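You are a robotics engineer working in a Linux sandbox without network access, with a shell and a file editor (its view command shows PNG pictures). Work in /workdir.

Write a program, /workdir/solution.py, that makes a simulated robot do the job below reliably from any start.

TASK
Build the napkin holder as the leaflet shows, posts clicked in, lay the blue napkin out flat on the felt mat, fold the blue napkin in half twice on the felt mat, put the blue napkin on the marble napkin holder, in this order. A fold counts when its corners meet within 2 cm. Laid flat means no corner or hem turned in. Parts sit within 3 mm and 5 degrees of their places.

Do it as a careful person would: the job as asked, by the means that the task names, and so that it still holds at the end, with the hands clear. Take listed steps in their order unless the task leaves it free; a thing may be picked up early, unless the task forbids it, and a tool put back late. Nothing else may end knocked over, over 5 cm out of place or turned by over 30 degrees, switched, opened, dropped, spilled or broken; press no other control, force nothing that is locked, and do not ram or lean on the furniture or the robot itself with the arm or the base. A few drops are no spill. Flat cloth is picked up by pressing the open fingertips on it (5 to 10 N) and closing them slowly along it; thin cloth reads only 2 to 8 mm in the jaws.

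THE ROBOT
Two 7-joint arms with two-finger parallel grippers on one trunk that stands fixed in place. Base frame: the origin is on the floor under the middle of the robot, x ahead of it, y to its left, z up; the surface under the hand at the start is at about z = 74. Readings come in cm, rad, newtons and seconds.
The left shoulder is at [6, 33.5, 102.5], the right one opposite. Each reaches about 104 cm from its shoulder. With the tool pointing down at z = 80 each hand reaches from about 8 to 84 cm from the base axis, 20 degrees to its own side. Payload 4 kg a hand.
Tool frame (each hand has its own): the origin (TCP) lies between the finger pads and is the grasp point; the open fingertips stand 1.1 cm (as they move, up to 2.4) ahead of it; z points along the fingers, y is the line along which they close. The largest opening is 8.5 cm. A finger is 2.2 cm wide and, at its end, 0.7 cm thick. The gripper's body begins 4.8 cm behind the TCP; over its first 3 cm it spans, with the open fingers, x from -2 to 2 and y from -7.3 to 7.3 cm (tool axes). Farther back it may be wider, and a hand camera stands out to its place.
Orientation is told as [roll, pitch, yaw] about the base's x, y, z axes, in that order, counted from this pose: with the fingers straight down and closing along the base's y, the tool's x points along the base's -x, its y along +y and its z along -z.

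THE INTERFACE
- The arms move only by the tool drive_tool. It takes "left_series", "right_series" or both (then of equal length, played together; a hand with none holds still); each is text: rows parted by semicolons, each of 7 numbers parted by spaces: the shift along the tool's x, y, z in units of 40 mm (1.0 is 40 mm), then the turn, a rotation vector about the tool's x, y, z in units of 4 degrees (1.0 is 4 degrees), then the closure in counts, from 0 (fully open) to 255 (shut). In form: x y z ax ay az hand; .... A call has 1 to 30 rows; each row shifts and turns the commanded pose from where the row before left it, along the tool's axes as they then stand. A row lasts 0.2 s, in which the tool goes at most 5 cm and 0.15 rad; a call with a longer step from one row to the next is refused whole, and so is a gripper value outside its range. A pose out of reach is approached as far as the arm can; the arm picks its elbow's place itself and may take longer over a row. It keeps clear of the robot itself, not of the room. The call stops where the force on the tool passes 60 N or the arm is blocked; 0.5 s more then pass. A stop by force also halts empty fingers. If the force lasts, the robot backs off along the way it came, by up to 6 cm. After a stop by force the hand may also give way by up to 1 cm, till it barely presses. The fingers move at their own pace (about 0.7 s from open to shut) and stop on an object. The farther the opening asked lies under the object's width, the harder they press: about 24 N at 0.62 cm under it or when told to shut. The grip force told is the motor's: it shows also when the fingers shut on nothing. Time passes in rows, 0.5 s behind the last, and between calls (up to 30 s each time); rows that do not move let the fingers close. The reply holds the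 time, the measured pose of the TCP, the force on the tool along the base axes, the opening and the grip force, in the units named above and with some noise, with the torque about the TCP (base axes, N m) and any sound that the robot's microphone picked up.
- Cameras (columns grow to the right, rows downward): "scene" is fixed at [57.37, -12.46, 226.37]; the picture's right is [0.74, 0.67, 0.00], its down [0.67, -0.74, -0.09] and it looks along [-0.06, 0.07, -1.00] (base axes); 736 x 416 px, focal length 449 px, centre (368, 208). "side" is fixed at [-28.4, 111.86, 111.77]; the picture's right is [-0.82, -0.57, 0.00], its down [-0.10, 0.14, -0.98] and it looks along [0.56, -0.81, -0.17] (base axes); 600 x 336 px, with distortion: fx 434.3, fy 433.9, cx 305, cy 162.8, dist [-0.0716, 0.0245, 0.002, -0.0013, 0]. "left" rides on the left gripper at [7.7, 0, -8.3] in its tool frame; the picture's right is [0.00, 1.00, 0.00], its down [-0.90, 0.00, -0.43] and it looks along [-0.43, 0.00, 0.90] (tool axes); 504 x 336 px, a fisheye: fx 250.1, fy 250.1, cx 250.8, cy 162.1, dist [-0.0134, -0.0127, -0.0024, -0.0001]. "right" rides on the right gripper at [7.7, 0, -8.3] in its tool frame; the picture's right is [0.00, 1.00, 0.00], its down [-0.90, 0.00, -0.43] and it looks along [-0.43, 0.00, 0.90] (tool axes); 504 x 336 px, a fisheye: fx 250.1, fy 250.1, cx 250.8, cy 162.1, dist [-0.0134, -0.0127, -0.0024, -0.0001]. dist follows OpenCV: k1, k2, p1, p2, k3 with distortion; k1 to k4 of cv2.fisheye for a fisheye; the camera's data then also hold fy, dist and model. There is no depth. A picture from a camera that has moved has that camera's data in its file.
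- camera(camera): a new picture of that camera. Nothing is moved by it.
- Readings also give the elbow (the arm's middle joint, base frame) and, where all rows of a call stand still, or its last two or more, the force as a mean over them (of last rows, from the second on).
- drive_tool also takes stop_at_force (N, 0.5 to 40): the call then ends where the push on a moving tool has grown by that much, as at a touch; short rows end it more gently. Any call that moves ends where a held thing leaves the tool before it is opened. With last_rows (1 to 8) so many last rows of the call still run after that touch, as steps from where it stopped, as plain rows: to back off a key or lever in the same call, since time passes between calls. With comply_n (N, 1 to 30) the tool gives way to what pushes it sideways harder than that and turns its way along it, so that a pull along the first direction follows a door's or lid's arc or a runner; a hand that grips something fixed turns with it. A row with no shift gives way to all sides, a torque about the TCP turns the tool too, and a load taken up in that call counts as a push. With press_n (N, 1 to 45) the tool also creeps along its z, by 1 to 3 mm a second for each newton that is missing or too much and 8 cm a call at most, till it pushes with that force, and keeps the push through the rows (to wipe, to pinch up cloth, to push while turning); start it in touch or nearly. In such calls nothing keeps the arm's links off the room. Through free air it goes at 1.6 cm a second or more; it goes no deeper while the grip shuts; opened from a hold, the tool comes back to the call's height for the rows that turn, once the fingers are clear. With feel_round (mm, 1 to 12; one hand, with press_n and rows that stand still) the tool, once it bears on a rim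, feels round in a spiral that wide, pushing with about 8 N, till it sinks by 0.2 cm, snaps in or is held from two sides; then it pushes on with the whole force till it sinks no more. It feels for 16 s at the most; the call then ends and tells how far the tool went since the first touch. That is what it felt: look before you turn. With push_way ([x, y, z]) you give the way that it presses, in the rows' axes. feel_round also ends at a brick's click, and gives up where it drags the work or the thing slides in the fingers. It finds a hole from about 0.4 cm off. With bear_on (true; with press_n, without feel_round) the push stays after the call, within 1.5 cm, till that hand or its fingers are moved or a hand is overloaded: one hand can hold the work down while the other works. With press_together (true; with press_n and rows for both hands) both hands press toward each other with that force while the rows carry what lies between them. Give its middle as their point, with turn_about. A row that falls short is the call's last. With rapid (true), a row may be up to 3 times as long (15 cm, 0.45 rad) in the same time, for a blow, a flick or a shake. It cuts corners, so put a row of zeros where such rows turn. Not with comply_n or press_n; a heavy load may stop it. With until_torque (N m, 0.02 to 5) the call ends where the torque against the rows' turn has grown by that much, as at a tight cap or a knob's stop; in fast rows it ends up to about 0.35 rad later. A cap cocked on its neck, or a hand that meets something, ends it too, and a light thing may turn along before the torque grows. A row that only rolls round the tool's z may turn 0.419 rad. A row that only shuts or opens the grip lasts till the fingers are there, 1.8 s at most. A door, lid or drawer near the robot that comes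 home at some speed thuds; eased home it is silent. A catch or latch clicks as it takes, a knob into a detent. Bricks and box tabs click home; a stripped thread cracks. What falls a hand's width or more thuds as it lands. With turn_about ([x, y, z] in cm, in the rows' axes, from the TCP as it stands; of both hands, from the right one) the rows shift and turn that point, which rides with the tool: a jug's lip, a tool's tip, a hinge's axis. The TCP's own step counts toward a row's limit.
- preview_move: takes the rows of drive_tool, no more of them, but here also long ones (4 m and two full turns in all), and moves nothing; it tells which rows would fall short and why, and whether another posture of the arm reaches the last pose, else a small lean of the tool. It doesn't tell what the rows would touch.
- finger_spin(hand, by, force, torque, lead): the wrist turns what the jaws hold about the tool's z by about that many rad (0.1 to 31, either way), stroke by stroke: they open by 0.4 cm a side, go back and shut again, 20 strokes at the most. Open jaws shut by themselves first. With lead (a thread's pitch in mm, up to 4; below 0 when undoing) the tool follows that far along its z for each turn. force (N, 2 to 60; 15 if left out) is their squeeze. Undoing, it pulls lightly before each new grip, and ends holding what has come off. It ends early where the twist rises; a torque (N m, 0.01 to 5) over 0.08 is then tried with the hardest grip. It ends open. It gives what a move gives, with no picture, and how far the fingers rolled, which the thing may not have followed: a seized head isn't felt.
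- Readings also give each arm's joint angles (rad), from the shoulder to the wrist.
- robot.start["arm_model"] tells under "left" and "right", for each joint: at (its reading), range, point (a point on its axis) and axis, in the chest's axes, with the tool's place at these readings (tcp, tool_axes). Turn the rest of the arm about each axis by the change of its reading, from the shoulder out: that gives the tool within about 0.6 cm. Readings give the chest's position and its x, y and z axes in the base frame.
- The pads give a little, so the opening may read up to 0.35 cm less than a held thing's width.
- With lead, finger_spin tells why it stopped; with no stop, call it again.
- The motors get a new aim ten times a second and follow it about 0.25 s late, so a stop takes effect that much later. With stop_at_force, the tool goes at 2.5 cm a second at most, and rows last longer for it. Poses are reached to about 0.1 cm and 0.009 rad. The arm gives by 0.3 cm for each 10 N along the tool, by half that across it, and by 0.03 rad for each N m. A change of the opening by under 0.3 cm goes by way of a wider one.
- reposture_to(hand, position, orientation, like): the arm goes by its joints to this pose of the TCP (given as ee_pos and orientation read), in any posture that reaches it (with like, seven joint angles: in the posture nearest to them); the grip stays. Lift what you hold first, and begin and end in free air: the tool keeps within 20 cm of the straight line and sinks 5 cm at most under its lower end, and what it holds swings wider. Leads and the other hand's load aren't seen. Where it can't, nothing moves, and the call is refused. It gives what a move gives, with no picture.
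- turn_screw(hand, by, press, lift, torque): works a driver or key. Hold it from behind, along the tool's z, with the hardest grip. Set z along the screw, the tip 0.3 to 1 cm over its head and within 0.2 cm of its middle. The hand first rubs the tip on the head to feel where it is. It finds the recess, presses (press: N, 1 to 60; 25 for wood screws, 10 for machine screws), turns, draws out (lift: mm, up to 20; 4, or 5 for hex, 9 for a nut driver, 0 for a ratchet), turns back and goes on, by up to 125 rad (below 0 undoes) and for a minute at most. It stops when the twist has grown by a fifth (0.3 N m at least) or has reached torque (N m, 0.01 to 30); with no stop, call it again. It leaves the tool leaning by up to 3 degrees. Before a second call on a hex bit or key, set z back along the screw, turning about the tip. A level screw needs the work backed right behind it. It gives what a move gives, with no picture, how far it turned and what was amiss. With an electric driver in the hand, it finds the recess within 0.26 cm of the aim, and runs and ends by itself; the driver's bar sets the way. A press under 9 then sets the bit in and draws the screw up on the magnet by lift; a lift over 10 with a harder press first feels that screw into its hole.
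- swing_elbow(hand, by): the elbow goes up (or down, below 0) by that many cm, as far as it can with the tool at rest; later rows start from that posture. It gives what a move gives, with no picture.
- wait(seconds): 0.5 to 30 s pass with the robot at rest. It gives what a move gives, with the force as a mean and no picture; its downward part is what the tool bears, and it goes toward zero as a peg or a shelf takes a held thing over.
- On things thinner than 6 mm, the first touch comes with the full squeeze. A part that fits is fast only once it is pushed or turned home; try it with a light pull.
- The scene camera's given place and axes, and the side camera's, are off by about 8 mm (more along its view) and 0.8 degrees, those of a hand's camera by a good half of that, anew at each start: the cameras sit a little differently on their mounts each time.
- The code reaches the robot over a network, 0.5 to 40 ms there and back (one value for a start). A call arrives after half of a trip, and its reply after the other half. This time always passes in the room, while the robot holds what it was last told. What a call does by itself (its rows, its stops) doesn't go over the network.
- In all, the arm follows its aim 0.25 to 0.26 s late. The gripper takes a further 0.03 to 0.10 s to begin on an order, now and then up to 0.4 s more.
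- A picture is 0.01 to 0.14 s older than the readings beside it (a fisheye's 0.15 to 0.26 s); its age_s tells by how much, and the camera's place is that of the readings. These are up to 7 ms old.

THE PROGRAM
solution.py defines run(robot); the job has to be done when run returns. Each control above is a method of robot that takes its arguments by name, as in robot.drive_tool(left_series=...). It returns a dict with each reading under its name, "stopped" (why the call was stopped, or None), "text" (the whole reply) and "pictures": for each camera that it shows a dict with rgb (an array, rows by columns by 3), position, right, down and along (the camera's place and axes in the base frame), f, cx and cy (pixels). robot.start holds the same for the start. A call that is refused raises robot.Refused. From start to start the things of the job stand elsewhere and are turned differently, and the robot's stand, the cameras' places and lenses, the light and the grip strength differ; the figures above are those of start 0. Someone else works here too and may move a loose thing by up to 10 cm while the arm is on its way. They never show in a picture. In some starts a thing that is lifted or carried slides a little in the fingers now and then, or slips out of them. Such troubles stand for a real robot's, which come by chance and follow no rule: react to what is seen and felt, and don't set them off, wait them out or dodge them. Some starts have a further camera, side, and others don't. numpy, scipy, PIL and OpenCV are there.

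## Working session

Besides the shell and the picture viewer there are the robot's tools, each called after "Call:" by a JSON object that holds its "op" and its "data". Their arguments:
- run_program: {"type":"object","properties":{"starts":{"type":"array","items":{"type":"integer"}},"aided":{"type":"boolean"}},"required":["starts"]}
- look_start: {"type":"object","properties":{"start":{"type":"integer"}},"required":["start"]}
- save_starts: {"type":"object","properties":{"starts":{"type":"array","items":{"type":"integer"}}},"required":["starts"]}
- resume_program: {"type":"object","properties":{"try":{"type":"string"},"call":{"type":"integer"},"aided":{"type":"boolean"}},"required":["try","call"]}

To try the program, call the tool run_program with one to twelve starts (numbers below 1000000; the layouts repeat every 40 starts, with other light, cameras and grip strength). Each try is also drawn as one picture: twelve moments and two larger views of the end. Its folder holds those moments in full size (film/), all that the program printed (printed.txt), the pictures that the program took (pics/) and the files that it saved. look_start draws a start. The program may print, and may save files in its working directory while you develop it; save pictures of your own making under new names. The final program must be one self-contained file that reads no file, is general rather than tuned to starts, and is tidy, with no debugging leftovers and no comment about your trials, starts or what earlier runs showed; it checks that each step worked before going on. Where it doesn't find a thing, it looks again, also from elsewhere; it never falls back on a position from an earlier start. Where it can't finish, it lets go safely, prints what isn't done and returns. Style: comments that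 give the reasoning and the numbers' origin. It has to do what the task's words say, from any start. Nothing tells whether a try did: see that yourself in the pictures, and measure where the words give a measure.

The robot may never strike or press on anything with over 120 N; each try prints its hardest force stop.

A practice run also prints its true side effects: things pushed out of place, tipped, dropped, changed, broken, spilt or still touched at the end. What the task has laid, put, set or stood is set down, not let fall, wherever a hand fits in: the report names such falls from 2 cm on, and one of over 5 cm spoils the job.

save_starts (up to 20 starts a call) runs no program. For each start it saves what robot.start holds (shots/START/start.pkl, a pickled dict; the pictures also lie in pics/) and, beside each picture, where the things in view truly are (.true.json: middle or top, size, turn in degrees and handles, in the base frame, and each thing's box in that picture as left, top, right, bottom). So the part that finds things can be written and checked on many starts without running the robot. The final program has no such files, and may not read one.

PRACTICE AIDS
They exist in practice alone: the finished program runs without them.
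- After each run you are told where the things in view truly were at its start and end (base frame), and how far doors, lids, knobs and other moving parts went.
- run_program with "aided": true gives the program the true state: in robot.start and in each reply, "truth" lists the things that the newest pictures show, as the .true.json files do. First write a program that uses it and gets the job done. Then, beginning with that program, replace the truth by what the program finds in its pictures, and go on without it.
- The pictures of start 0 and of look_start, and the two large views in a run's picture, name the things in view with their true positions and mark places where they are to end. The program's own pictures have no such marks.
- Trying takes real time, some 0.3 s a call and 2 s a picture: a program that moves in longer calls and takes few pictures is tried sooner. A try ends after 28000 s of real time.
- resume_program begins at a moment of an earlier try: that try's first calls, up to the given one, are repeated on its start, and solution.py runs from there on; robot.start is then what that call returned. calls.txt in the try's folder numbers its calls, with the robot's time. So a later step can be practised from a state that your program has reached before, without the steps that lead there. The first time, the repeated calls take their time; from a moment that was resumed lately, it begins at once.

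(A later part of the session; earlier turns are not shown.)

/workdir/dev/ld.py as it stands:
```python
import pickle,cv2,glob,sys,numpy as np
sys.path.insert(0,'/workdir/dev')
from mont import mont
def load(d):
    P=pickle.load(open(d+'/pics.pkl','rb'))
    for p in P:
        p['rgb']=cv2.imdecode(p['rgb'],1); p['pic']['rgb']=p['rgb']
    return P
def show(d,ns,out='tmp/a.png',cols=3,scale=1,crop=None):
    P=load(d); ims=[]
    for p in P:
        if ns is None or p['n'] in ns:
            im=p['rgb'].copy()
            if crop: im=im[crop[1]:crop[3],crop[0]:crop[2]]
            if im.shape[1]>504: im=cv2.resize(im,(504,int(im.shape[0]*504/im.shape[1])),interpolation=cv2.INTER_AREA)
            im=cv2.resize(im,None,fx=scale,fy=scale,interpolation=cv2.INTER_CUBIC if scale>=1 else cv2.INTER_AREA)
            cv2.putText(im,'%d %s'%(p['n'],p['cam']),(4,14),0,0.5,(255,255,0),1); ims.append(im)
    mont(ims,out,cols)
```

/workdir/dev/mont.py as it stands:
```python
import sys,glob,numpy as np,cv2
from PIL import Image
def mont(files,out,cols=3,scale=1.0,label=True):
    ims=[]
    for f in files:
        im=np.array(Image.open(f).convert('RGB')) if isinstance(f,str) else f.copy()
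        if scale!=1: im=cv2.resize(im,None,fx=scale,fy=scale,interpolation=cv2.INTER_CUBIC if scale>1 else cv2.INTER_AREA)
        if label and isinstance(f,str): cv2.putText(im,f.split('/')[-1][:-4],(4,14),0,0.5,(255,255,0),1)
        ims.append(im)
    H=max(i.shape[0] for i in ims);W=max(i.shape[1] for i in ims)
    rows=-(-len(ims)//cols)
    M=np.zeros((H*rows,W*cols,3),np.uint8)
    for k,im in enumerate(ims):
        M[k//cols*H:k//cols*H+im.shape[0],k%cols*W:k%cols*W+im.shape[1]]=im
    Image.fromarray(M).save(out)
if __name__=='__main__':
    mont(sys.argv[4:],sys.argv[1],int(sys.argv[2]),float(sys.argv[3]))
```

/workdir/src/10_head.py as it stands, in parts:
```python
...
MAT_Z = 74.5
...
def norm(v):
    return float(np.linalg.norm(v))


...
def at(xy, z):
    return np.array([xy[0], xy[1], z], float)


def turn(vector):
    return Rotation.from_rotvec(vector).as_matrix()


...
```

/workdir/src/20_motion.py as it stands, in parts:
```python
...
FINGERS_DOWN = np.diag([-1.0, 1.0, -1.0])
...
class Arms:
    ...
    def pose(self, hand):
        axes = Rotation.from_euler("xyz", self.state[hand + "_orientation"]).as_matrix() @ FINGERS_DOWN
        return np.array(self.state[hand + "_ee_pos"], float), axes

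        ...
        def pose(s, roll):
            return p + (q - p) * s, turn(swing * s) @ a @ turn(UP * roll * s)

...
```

```bash
cd /workdir; for s in 0 3 11 13 20 23; do echo "== $s"; grep -E "INHAND|POST|RAIL|heard" runs/007_start$s/log.txt | sed -e 's/.*heard: \([a-z, ]*\).*/[\1]/' -e 's/## INHAND //' -e 's/ yaw [-0-9.]*//' -e 's/ tilt / t/' -e 's/, /,/g' | grep -v -E "^(near|inserted)" | tr '\n' ' ' | sed -e 's/gripped/\n/g' | cut -c1-260; echo; done; grep -E "repost|REFUS|reach|block" runs/007_start*/log.txt | cut -c1-210 | head -12; tail -qn1 runs/007_start*/log.txt | cut -c1-10 | tr '\n' ' '; grep -h "drive" runs/007_start0/log.txt | tail -1 | cut -c1-30
```

```text
== 0

 [-0.04,-0.03,-0.47] t0 o 1.36 lifted [0.02,0.02,-0.48] t0 o 1.36 hover [0.01,0.0,-0.55] t0 o 1.36 [snap ] ## POST [0.05,0.05,79.5] 0 
 [0.05,0.05,-0.71] t0 o 1.37 lifted [0.04,-0.02,-0.72] t0 o 1.37 hover [0.03,0.0,-0.68] t0 o 1.37 [snap ] ## POST [0.05,-0.05,79.5] 0 
 [0.09,-0.07,-0.33] t0 o 1.36 lifted [0.12,-0.11,-0.37] t0 o 1.36 hover [0.02,-0.09,-0.41] t0 o 1.36 [snap ] ## POST [-0.05,-0.05,79.5] 0 
 [0.01,-0.05,-0.61] t0 o 1.37 lifted [-0.03,-0.08,-0.58] t0 o 1.37 hover [0.02,-0.03,-0.51] t0 o 1.37 ## POST [-0.05,0.05,79.6] 0 
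 [-3.3,0.21,-2.23] t0 o 0.78 lifted [-3.34,0.2,-2.27] t0 o 0.78 above [-3.34,-0.01,-2.2] t0 o 0.78 [snap ] on [-3.33,-0.03,-2.26] t0 o 0.78 ## RAIL [0.0,-0.05,82.3] 0 0.00 
 [-3.03,-0.61,-2.12] t0 o 0.80 lifted [-2.97,-0.57,-2.11] t0 o 0.80 above [-3.08,0.0,-2.14] t0 o 0.80 on [-3.08,-0.03,-2.12] t0 o 0.80 ## RAIL [0.1,-0.05,82.3] 0 0.00 

== 3

 [-0.1,0.11,-0.34] t0 o 1.37 lifted [-0.03,0.03,-0.41] t0 o 1.37 hover [0.04,0.08,-0.35] t1 o 1.37 [snap ] ## POST [0.05,0.05,79.5] 0 
 [-0.06,0.02,-0.52] t0 o 1.37 lifted [-0.09,0.04,-0.63] t0 o 1.37 hover [0.07,0.08,-0.61] t0 o 1.37 ## POST [0.05,-0.05,79.6] 0 
 [0.15,-0.17,-0.49] t0 o 1.36 lifted [0.1,-0.2,-0.47] t0 o 1.36 hover [0.08,-0.18,-0.41] t0 o 1.36 ## POST [-1.35,3.95,76.0] 110 
 [-0.02,0.02,-0.38] t0 o 1.42 lifted [0.02,0.05,-0.44] t0 o 1.42 hover [0.01,0.04,-0.45] t0 o 1.42 [snap ] ## POST [-0.05,0.05,79.5] 0 
 [-3.24,-0.47,-2.12] t0 o 0.80 lifted [-3.19,-0.51,-2.15] t0 o 0.80 above [-3.21,-0.02,-2.08] t0 o 0.80 on [-3.22,0.03,-2.14] t0 o 0.80 ## RAIL [0.0,0.05,82.3] 0 0.00 
 [-3.02,-1.16,-2.29] t0 o 0.80 lifted [-3.04,-1.15,-2.25] t0 o 0.80 above [-3.22,-0.02,-2.27] t0 o 0.80 on [-3.2,0.01,-2.06] t4 o 0.80 ## RAIL [0.2,-0.25,80.0] 13 -1.00 

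== 11

 [0.02,-0.09,-0.41] t1 o 1.35 lifted [0.08,-0.02,-0.5] t1 o 1.35 hover [-0.02,-0.03,-0.46] t0 o 1.35 ## POST [3.25,2.35,76.7] 100 
 [0.07,-0.21,-0.64] t1 o 1.34 lifted [0.15,-0.12,-0.7] t1 o 1.34 hover [-0.13,-0.19,-0.66] t1 o 1.34 ## POST [3.75,2.45,74.7] 90 
 [-0.13,0.2,-0.41] t0 o 1.33 lifted [-0.09,0.18,-0.49] t0 o 1.33 hover [-0.11,0.15,-0.45] t1 o 1.33 [snap ] ## POST [-0.05,-0.05,79.5] 0 
 [0.0,0.01,-0.46] t0 o 1.37 lifted [0.06,-0.02,-0.43] t0 o 1.37 hover [-0.02,-0.01,-0.47] t0 o 1.33 [snap ] ## POST [-0.05,0.05,79.5] 0 
 [-3.35,0.62,-2.07] t0 o 0.78 lifted [-3.34,0.55,-2.03] t0 o 0.78 above [-3.37,-0.04,-2.08] t0 o 0.78 on [-3.33,-0.05,-2.24] t2 o 0.78 ## RAIL [0.2,-0.05,80.3] 10 -179.00 
 [-3.11,0.18,-1.97] t0 o 0.79 lifted [-3.13,0.13,-1.98] t0 o 0.79 above [-3.1,-0.02,-1.97] t0 o 0.79 on [-3.07,0.02,-2.04] t2 o 0.79 ## RAIL [0.2,-0.25,80.0] 12 1.00 

== 13

 [-0.02,-0.05,-0.35] t1 o 1.34 lifted [0.01,-0.04,-0.43] t0 o 1.34 hover [0.19,0.24,-6.05] t3 o 1.29 [thud ] ## POST [-1.05,-5.25,74.7] 90 
 [-0.05,0.04,-0.46] t0 o 1.36 lifted [0.01,0.02,-0.4] t0 o 1.36 hover [-0.02,-0.04,-0.45] t0 o 1.36 [snap ] ## POST [0.05,-0.05,79.5] 0 
 [0.1,-0.1,-0.41] t0 o 1.33 lifted [0.08,-0.14,-2.31] t2 o 1.32 hover [0.1,-0.12,-2.34] t2 o 1.32 [snap ] ## POST [-0.05,-0.05,79.5] 0 
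 [0.04,0.03,-0.13] t0 o 1.36 lifted [0.06,0.0,-0.12] t0 o 1.36 hover [0.0,0.0,-0.11] t0 o 1.36 ## POST [-0.05,0.05,79.6] 0 
 [-3.03,-0.61,-2.08] t0 o 0.78 lifted [-2.99,-0.66,-2.09] t0 o 0.78 above [-3.08,0.01,-2.1] t0 o 0.78 [snap] on [-3.07,0.04,-2.23] t3 o 0.78 ## RAIL [0.3,-0.15,80.0] 12 -179.00 
 [-3.14,0.67,-1.99] t0 o 0.79 lifted [-3.09,0.71,-1.95] t0 o 0.79 above [-3.14,0.01,-2.0] t0 o 0.79 on [-3.16,0.03,-2.01] t0 o 0.79 ## RAIL [0.0,-0.05,82.3] 0 0.00 

== 20

 [-0.16,0.21,-0.59] t0 o 1.35 lifted [-0.13,0.24,-0.5] t0 o 1.35 hover [5.34,2.74,-12.9] t90 o 0.01 ## POST [5.25,2.75,76.3] 90 
 [-0.03,0.07,-0.43] t0 o 1.37 lifted [-0.01,0.07,-0.47] t0 o 1.37 hover [-0.02,0.07,-0.53] t0 o 1.37 [snap ] ## POST [0.05,-0.05,79.5] 0 
 [0.11,-0.04,-0.66] t0 o 1.37 lifted [0.12,-0.11,-0.71] t0 o 1.37 hover [0.07,-0.14,-0.75] t0 o 1.37 [snap ] ## POST [-0.05,-0.05,79.5] 0 
 [-0.03,0.03,-0.58] t0 o 1.36 lifted [0.0,0.04,-0.6] t0 o 1.36 hover [-0.07,0.05,-0.6] t0 o 1.36 [snap ] ## POST [-0.05,0.05,79.5] 0 
 [-3.32,0.43,-2.38] t0 o 0.80 lifted [-3.34,0.41,-2.33] t0 o 0.80 above [-3.31,0.08,-2.39] t0 o 0.80 on [-3.27,0.0,-2.68] t6 o 0.80 ## RAIL [0.2,-0.15,80.3] 11 1.00 
 [-3.18,-0.61,-2.13] t0 o 0.80 lifted [-3.18,-0.58,-2.17] t0 o 0.80 above [-3.2,-0.04,-2.07] t0 o 0.80 on [-3.25,-0.05,-2.12] t0 o 0.80 ## RAIL [-0.1,-0.05,82.3] 0 180.00 

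== 23

 [-0.02,0.07,-0.12] t0 o 1.35 lifted [-0.04,0.06,-0.06] t0 o 1.35 hover [0.0,0.02,-0.05] t0 o 1.35 [snap ] ## POST [0.05,0.05,79.5] 0 
 [0.07,-0.08,-0.42] t0 o 1.29 lifted [0.02,-0.05,-0.39] t0 o 1.29 hover [-0.06,-0.14,-0.42] t1 o 1.29 ## POST [0.05,-0.05,79.6] 0 
 [-0.07,0.16,-0.54] t0 o 1.31 lifted [-0.15,0.17,-0.55] t0 o 1.31 hover [-0.04,0.08,-0.62] t0 o 1.31 [snap ] ## POST [-0.05,-0.05,79.5] 0 
 [0.11,-0.13,-0.42] t0 o 1.38 lifted [0.15,-0.19,-0.4] t0 o 1.38 hover [0.13,-0.22,-0.31] t0 o 1.38 ## POST [-2.25,3.45,76.7] 100 
 [-3.03,-0.12,-2.1] t0 o 0.79 lifted [-3.0,-0.14,-2.08] t0 o 0.79 above [-3.06,0.01,-2.08] t0 o 0.79 on [-3.03,0.05,-1.94] t2 o 0.79 ## RAIL [-0.2,-0.05,80.3] 11 -1.00 
 [-2.95,1.04,-1.96] t0 o 0.81 lifted [-2.95,1.05,-1.96] t0 o 0.81 above [-3.12,0.04,-1.93] t0 o 0.81 [snap ] on [-3.15,0.04,-1.98] t0 o 0.81 ## RAIL [0.1,-0.05,82.3] 0 180.00 

runs/007_start1/log.txt:20 27.1 (32) drive  | R [74.55, -44.08, 95.99] [0.4, 0.3, -81.6] F[1.0, 0.4, -0.1] o8.53/0 e-41,118 q-0.4,0.3,1.9,1.9 right hand out of reach, approached as far as the arm can: row 4 (ro
runs/007_start17/log.txt:18 22.9 (24) drive  | R [73.25, -50.5, 95.92] [0.1, -0.3, -65.4] F[0.4, 0.5, -0.1] o8.52/0 e-43,117 q-0.3,0.3,1.9,2.2 right hand out of reach, approached as far as the arm can: row 2 (r
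runs/007_start20/log.txt:19 27.4 (27) drive  | R [73.29, -50.41, 96.04] [0.5, -0.1, -65.0] F[0.9, -0.1, 0.5] o8.51/0 e-44,116 q-0.4,0.4,1.9,2.3 right hand out of reach, approached as far as the arm can: row 2 (
189 pic#82 192 pic#82 199 pic#82 195 pic#82 196 pic#82 197 pic#82 190 pic#82 192 pic#82 188 pic#82 200 pic#82 194 pic#82 184 pic#82 186 160.1 (198) drive  | R [45
```

```bash
cd /workdir; cat >> dev/ld.py <<'EOF'
def tags(d):
    T={}
    for l in open(d+'/log.txt'):
        if l.startswith('## LOOK'):
            w=l.split(); T[int(w[3])]=w[2]
    return T
def tagged(d):
    T=tags(d); P=load(d)
    for p in P: p['tag']=T.get(p['n'],'')
    return P
EOF
python3 -c "
from dev.ld import *
P=tagged('runs/007_start11')
want=['over','cal','holder','posts','post_hover','post_near','post_gripped','sock_hover','sock_near','rails','rail_hover','rail_back']
ims=[];seen={}
for p in P:
    if p['tag'] in want and p['cam']!='scene' and seen.get(p['tag'],0)<(2 if p['tag'] in('over','cal','posts') else 1):
        seen[p['tag']]=seen.get(p['tag'],0)+1
        im=p['rgb'].copy(); cv2.putText(im,p['tag'],(4,14),0,0.5,(255,255,0),1); ims.append(im)
mont(ims,'tmp/a.png',3)"
```

```text
(no output)
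```

View /workdir/tmp/a.png

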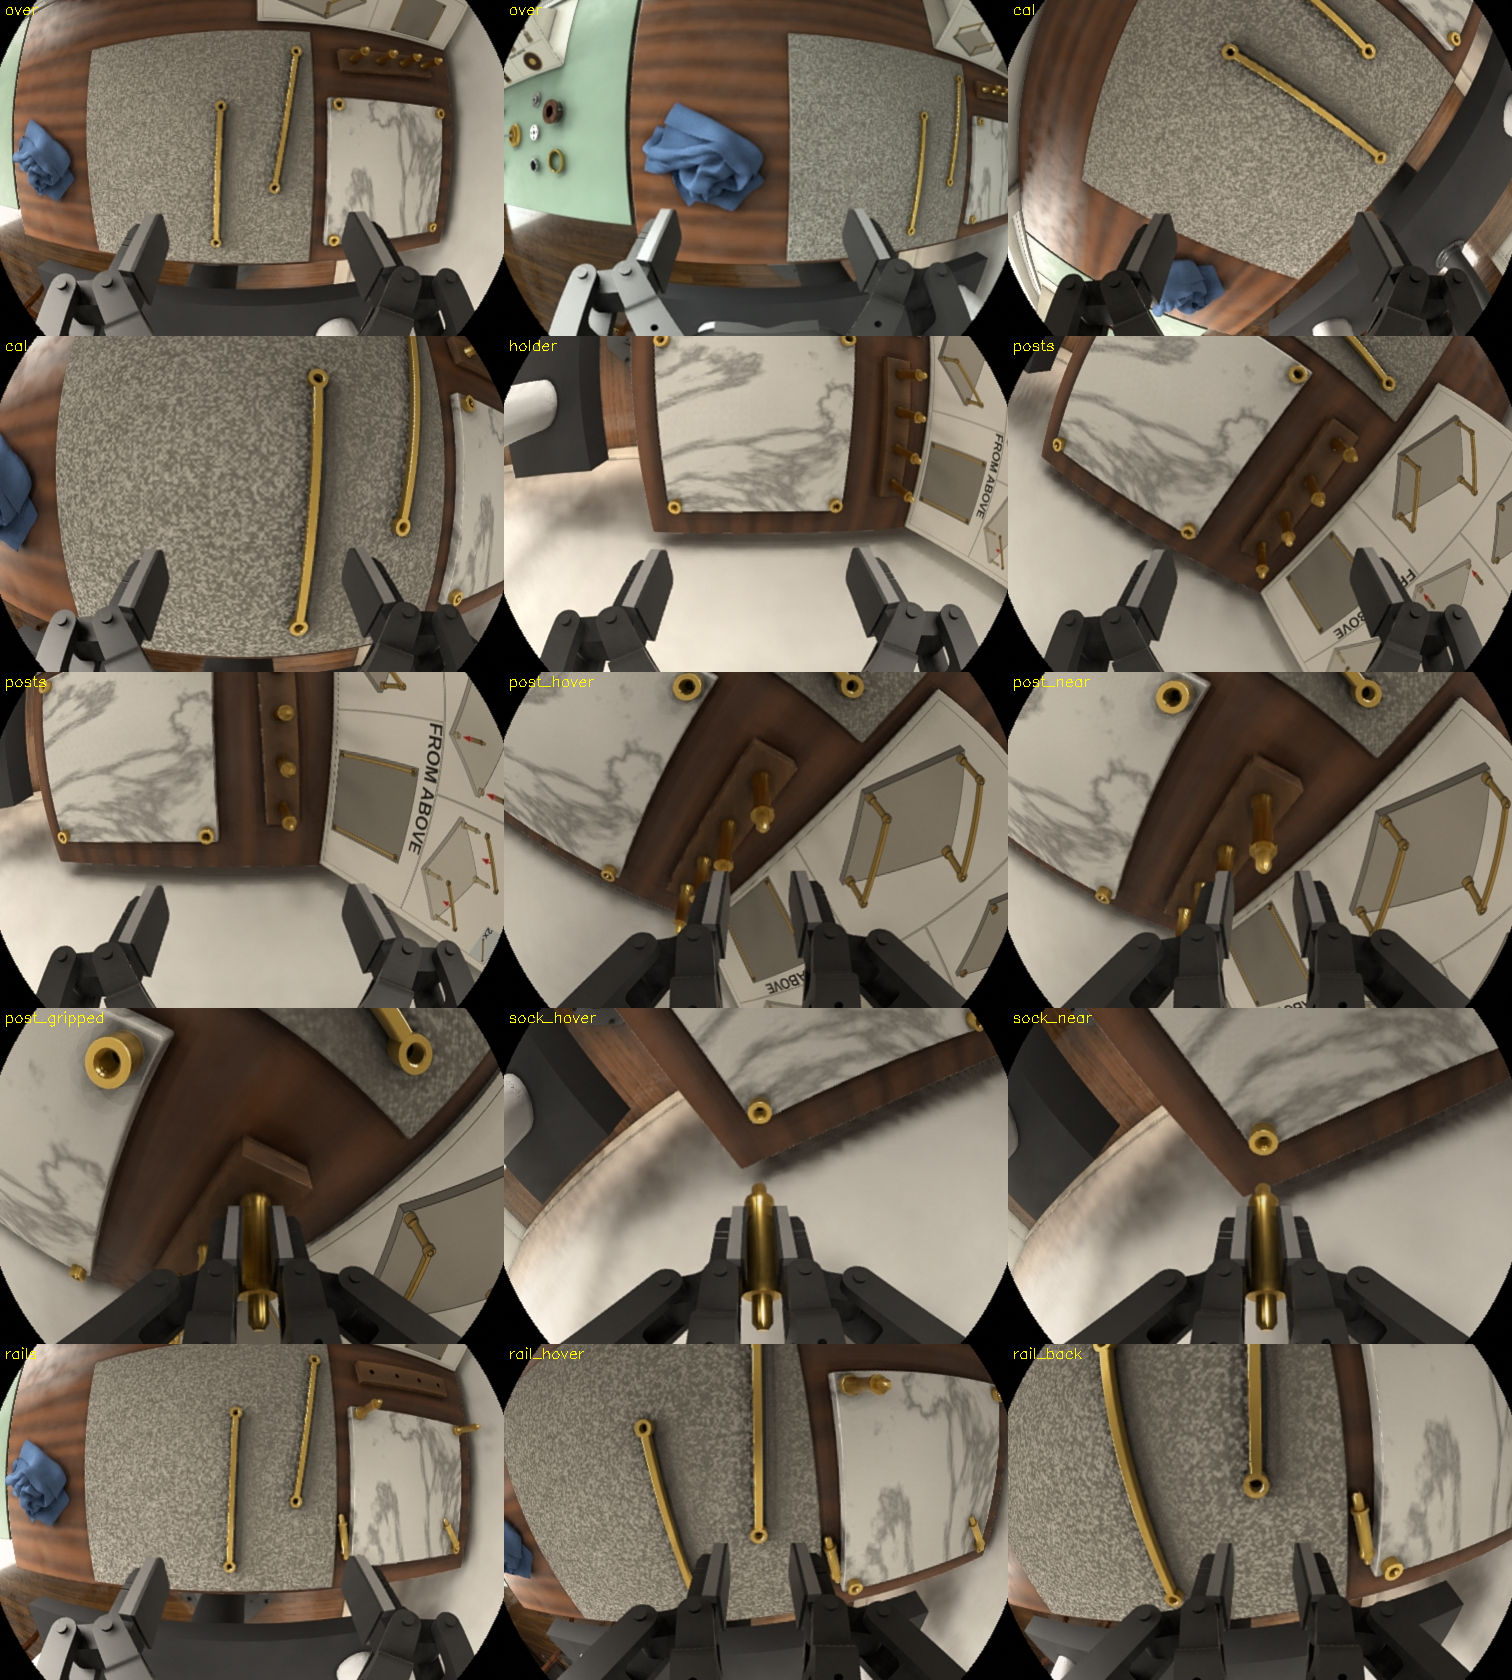

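```bash
cd /workdir; cat > src/30_vision.py <<'EOF'

# ---------------------------------------------------------------------------------------------
# Cameras
# ---------------------------------------------------------------------------------------------

CAMERA_IN_TOOL = np.array([7.7, 0.0, -8.3])


def tip_ahead(opening):
    """How far the fingertips stand ahead of the TCP (felt by touching the table)."""
    return float(np.interp(opening, [0.0, 3.0, 4.5, 6.5, 8.5], [2.45, 2.45, 2.25, 1.8, 1.1]))


class Grid:
    """A level raster over the table: rows run along x, columns along y."""

    def __init__(self, middle, half, step):
        half = np.broadcast_to(half, 2)
        self.low, self.step = np.asarray(middle[:2], float) - half, step
        self.shape = tuple(int(2 * h / step) + 1 for h in half)

    def points(self):
        return self.place(np.indices(self.shape).transpose(1, 2, 0))

    def place(self, cell):
        return self.low + np.asarray(cell) * self.step

    def cell(self, xy):
        return (np.asarray(xy)[..., :2] - self.low) / self.step

    def sample(self, image, xy):
        cell = self.cell(xy)
        return ndimage.map_coordinates(image.astype(np.float32), [cell[..., 0], cell[..., 1]], order=1)

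    def blur(self, image, sigma):
        return cv2.GaussianBlur(image.astype(np.float32), (0, 0), sigma / self.step)


class View:
    """One picture of a hand camera, with the geometry that belongs to it."""

    def __init__(self, picture, pose, opening, mount=np.zeros(6), balance=np.ones(3)):
        self.picture, self.pose, self.opening = picture, pose, opening
        self.rgb = picture["rgb"].astype(np.float32) * np.float32(balance)
        self.focal = np.array([picture["f"], picture.get("fy", picture["f"])])
        self.centre = np.array([picture["cx"], picture["cy"]])
        self.dist = np.array(picture["dist"], float)
        self.remount(mount)
        self.clear = self._clear_pixels()

    def remount(self, mount):
        """Apply the camera's error on its mount: a shift and a turn in the camera's own axes."""
        axes = np.array([self.picture[k] for k in ("right", "down", "along")], float).T
        self.origin = np.array(self.picture["position"], float) + axes @ mount[:3]
        self.axes = axes @ turn(mount[3:])

    def _spread(self, angle):
        k, square = self.dist, angle * angle
        return 1 + square * (k[0] + square * (k[1] + square * (k[2] + square * k[3])))

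    def project(self, points):
        local = (np.asarray(points, float) - self.origin) @ self.axes
        side = np.maximum(np.hypot(local[..., 0], local[..., 1]), 1e-9)
        angle = np.minimum(np.arctan2(side, local[..., 2]), 1.5)
        return local[..., :2] * (angle * self._spread(angle) / side)[..., None] * self.focal + self.centre

    def ray(self, pixels):
        flat = (np.asarray(pixels, float) - self.centre) / self.focal
        radius = np.maximum(np.linalg.norm(flat, axis=-1), 1e-9)
        angle = radius
        for _ in range(6):
            angle = radius / self._spread(angle)
        return np.concatenate([flat * (np.sin(angle) / radius)[..., None], np.cos(angle)[..., None]], -1) @ self.axes.T

    def on_plane(self, pixels, z):
        ray = self.ray(pixels)
        return (self.origin + ray * ((z - self.origin[2]) / ray[..., 2])[..., None])[..., :2]

    def _clear_pixels(self):
        """The pixels inside the lens's circle that the hand's own fingers leave free."""
        clear = np.zeros(self.rgb.shape[:2], np.uint8)
        cv2.circle(clear, tuple(int(c) for c in self.centre), int(0.99 * self.focal[0]), 1, -1)
        gap, tip = self.opening / 2, tip_ahead(self.opening)
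        pad = [(1.3, gap - 0.15, tip + 0.2), (1.3, gap + 1.0, tip + 0.2), (1.3, gap + 1.9, tip - 1.8),
               (1.3, gap - 0.15, tip - 4.0), (1.3, gap + 2.1, tip - 4.0)]
        links = [(1.9, gap - 0.3, tip - 3.4), (1.9, gap + 3.0, tip - 3.2), (2.0, 7.4, tip - 5.0),
                 (2.0, 7.4, -8.5), (2.0, 0.6, -8.5)]
        for part in (pad, links):
            for side in (-1, 1):
                corners = np.array([(x * front, y * side, z) for x, y, z in part for front in (-1, 1)])
                pixels = self.project(self.pose[0] + corners @ self.pose[1].T)
                cv2.fillConvexPoly(clear, cv2.convexHull(np.round(pixels).astype(np.int32)), 0)
        clear[-16:] = 0  # the gripper's body
        return clear

    def flatten(self, image, grid, z):
        """An image of this view as seen from straight above on the level z, and where it is known."""
        points = grid.points()
        pixels = self.project(np.dstack([points, np.full(grid.shape, z)])).astype(np.float32)
        flat = cv2.remap(image, pixels[..., 0], pixels[..., 1], cv2.INTER_LINEAR, borderMode=cv2.BORDER_REPLICATE)
        return flat, cv2.remap(self.clear, pixels[..., 0], pixels[..., 1], cv2.INTER_NEAREST) > 0

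    def brass(self):
        """Yellowness: about 1 on lit brass, 0 on grey things and on the red-brown wood."""
        red, green, blue = self.rgb.transpose(2, 0, 1)
        return np.clip((1.5 * green - blue - 0.5 * red) / 45, -0.2, 1.3)

    def blue(self):
        """Blueness: over 0.5 on the napkin, in its shadows too."""
        red, green, blue = cv2.GaussianBlur(self.rgb, (0, 0), 0.5).transpose(2, 0, 1)
        return np.clip((blue - 0.7 * red - 0.3 * green - 2) / (0.16 * (red + green + blue) + 10), -1, 2)


def peak(score):
    """The highest place of a score map, between its cells, and its value."""
    cell = np.array(np.unravel_index(np.argmax(score), score.shape))
    place = cell.astype(float)
    for axis in (0, 1):
        if 0 < cell[axis] < score.shape[axis] - 1:
            step = np.eye(2, dtype=int)[axis]
            before, here, after = score[tuple(cell - step)], score[tuple(cell)], score[tuple(cell + step)]
            place[axis] += 0.5 * (after - before) / max(2 * here - before - after, 1e-9)
    return place, float(score[tuple(cell)])


def calibrate(views, middle):
    """The camera's error on its mount, from views of the felt with the hand turned and raised.

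    The felt's speckle lies on a known level, so a patch must land on the same spot in all views.
    Returns the mount error and the median misfit that is left.
    """
    grid, mount, patch = Grid(middle, 19.0, 0.1), np.zeros(6), 16
    misfit = math.inf
    for search in (18, 4):
        flats = []
        for view in views:
            view.remount(mount)
            grey, known = view.flatten(view.rgb.mean(2), grid, MAT_Z)
            other = view.flatten(np.maximum(view.brass(), view.blue()), grid, MAT_Z)[0] > 0.35
            speckle = grid.blur(grey, 0.08) - grid.blur(grey, 0.4)
            flats.append((speckle, ndimage.minimum_filter(known & ~other, 2 * patch + 9, mode="constant")))
        pairs, reach = [], patch + search
        for a in range(len(views)):
            for b in range(a):
                places = []
                for i in range(reach, grid.shape[0] - reach, 20):
                    for j in range(reach, grid.shape[1] - reach, 20):
                        if flats[a][1][i, j] and flats[b][1][i, j]:
                            found, score = peak(cv2.matchTemplate(
                                flats[b][0][i - reach:i + reach + 1, j - reach:j + reach + 1],
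                                flats[a][0][i - patch:i + patch + 1, j - patch:j + patch + 1], cv2.TM_CCOEFF_NORMED))
                            if score > 0.45:
                                places.append([at(grid.place(c), MAT_Z) for c in ((i, j), found + (i, j) - search)])
                if len(places) > 5:
                    places = np.array(places)
                    pairs.append((views[a], views[a].project(places[:, 0]), views[b], views[b].project(places[:, 1])))
        if len(pairs) < 3:
            return np.zeros(6), math.inf

        def gaps(trial):
            for view in views:
                view.remount(trial)
            apart = [one.on_plane(p, MAT_Z) - two.on_plane(q, MAT_Z) for one, p, two, q in pairs]
            return np.r_[np.concatenate(apart).ravel(), trial / np.repeat([0.5, 0.01], 3) * 0.03]

        fit = least_squares(gaps, mount, loss="soft_l1", f_scale=0.04, x_scale=np.repeat([1.0, 0.03], 3))
        mount, misfit = fit.x, float(np.median(np.abs(fit.fun)))
    for view in views:
        view.remount(mount)
    return mount, misfit


def felt_balance(views, middle):
    """Gains that make the felt a neutral grey, so that colours mean the same in any light."""
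    grid = Grid(middle, 17.0, 0.5)
    colours = []
    for view in views:
        flat, known = view.flatten(view.picture["rgb"], grid, MAT_Z)
        colours.append(flat[known])
    colour = np.median(np.concatenate(colours), axis=0)
    return colour.mean() / colour

EOF
cat > dev/t_cal.py <<'EOF'
import sys; sys.path.insert(0,'/workdir')
from dev.ld import *
for f in ('10_head','20_motion','30_vision'): exec(open(f'/workdir/src/{f}.py').read())
def mkview(p,**k):
    s=p['state'];h=p['cam']
    return View(p['pic'],(np.array(s[h+'_ee_pos']),Rotation.from_euler('xyz',s[h+'_orientation']).as_matrix()@FINGERS_DOWN),s[h+'_opening'],**k)
def truth(P,name):
    for p in P:
        T=[t for t in p['truth'] if t['name']==name]
        if T: return T
if __name__=='__main__':
    import time
    C={}
    for d in sorted(glob.glob('runs/007_*')):
        P=tagged(d); m=truth(P,'felt mat')[0]['top']
        V=[mkview(p) for p in P if p['tag']=='cal']; bal=felt_balance(V,m)
        V=[mkview(p,balance=bal) for p in P if p['tag']=='cal']
        t=time.time(); mount,mis=calibrate(V,m); C[d]=(mount,bal)
        print(d,mount[:3].round(2),np.degrees(mount[3:]).round(2),round(mis,3),bal.round(2),round(time.time()-t,1),V[0].centre,V[0].rgb.mean().round())
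    pickle.dump(C,open('tmp/cal.pkl','wb'))
    ims=[]
    for tag in ('cal','post_near','sock_near','rail_lifted'):
        v=mkview([p for p in P if p['tag']==tag][0],mount=mount,balance=bal)
        im=v.rgb.clip(0,255).astype(np.uint8); im[v.clear==0]=im[v.clear==0]//2+(90,0,0); ims+=[im,np.dstack([(v.brass()*170+40).clip(0,255).astype(np.uint8)]*3)]
    mont(ims,'tmp/a.png',4,0.75)
EOF
python3 dev/t_cal.py
```

```text
runs/007_start0 [ 0.34 -0.08 -0.27] [-0.23  0.05  0.29] 0.062 [0.96 0.98 1.06] 0.8 [250.8 162.1] 94.0
runs/007_start1 [-0.69  0.09  0.52] [ 0.11  0.66 -0.19] 0.075 [1.01 0.99 1.  ] 0.7 [250.8 162.1] 98.0
runs/007_start11 [-0.6   0.28  0.36] [ 0.94  1.57 -2.07] 0.06 [0.92 0.98 1.13] 0.7 [250.8 162.1] 94.0
runs/007_start13 [-0.4   0.32 -0.75] [ 0.39  0.98 -2.41] 0.036 [0.91 0.98 1.13] 0.6 [250.8 162.1] 94.0
runs/007_start17 [ 0.11  0.26 -0.9 ] [ 0.04 -0.15  2.43] 0.109 [0.91 0.98 1.15] 0.6 [250.8 162.1] 96.0
runs/007_start19 [ 0.02  0.07 -0.91] [ 0.01  1.64 -1.05] 0.079 [0.96 0.99 1.06] 0.6 [250.8 162.1] 97.0
runs/007_start20 [ 0.74  0.51 -1.16] [ 0.14 -0.67  2.96] 0.068 [0.96 0.99 1.05] 0.8 [250.8 162.1] 95.0
runs/007_start23 [ 0.12  0.01 -0.29] [ 0.06  0.35 -0.74] 0.036 [1.   0.99 1.01] 0.7 [250.8 162.1] 98.0
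runs/007_start3 [ 0.23 -0.02 -0.25] [-0.06  0.19 -0.23] 0.034 [0.93 0.98 1.11] 0.6 [250.8 162.1] 79.0
runs/007_start5 [ 0.13 -0.33 -1.82] [ 0.39 -0.75  1.08] 0.072 [0.92 0.97 1.12] 0.7 [250.8 162.1] 90.0
runs/007_start6 [ 0.1  -0.06  0.43] [-1.09 -1.39  3.48] 0.09 [0.89 0.98 1.18] 0.6 [250.8 162.1] 85.0
runs/007_start7 [-0.    0.15 -0.11] [-0.47  0.05  1.2 ] 0.046 [0.92 0.99 1.12] 0.9 [250.8 162.1] 98.0
```

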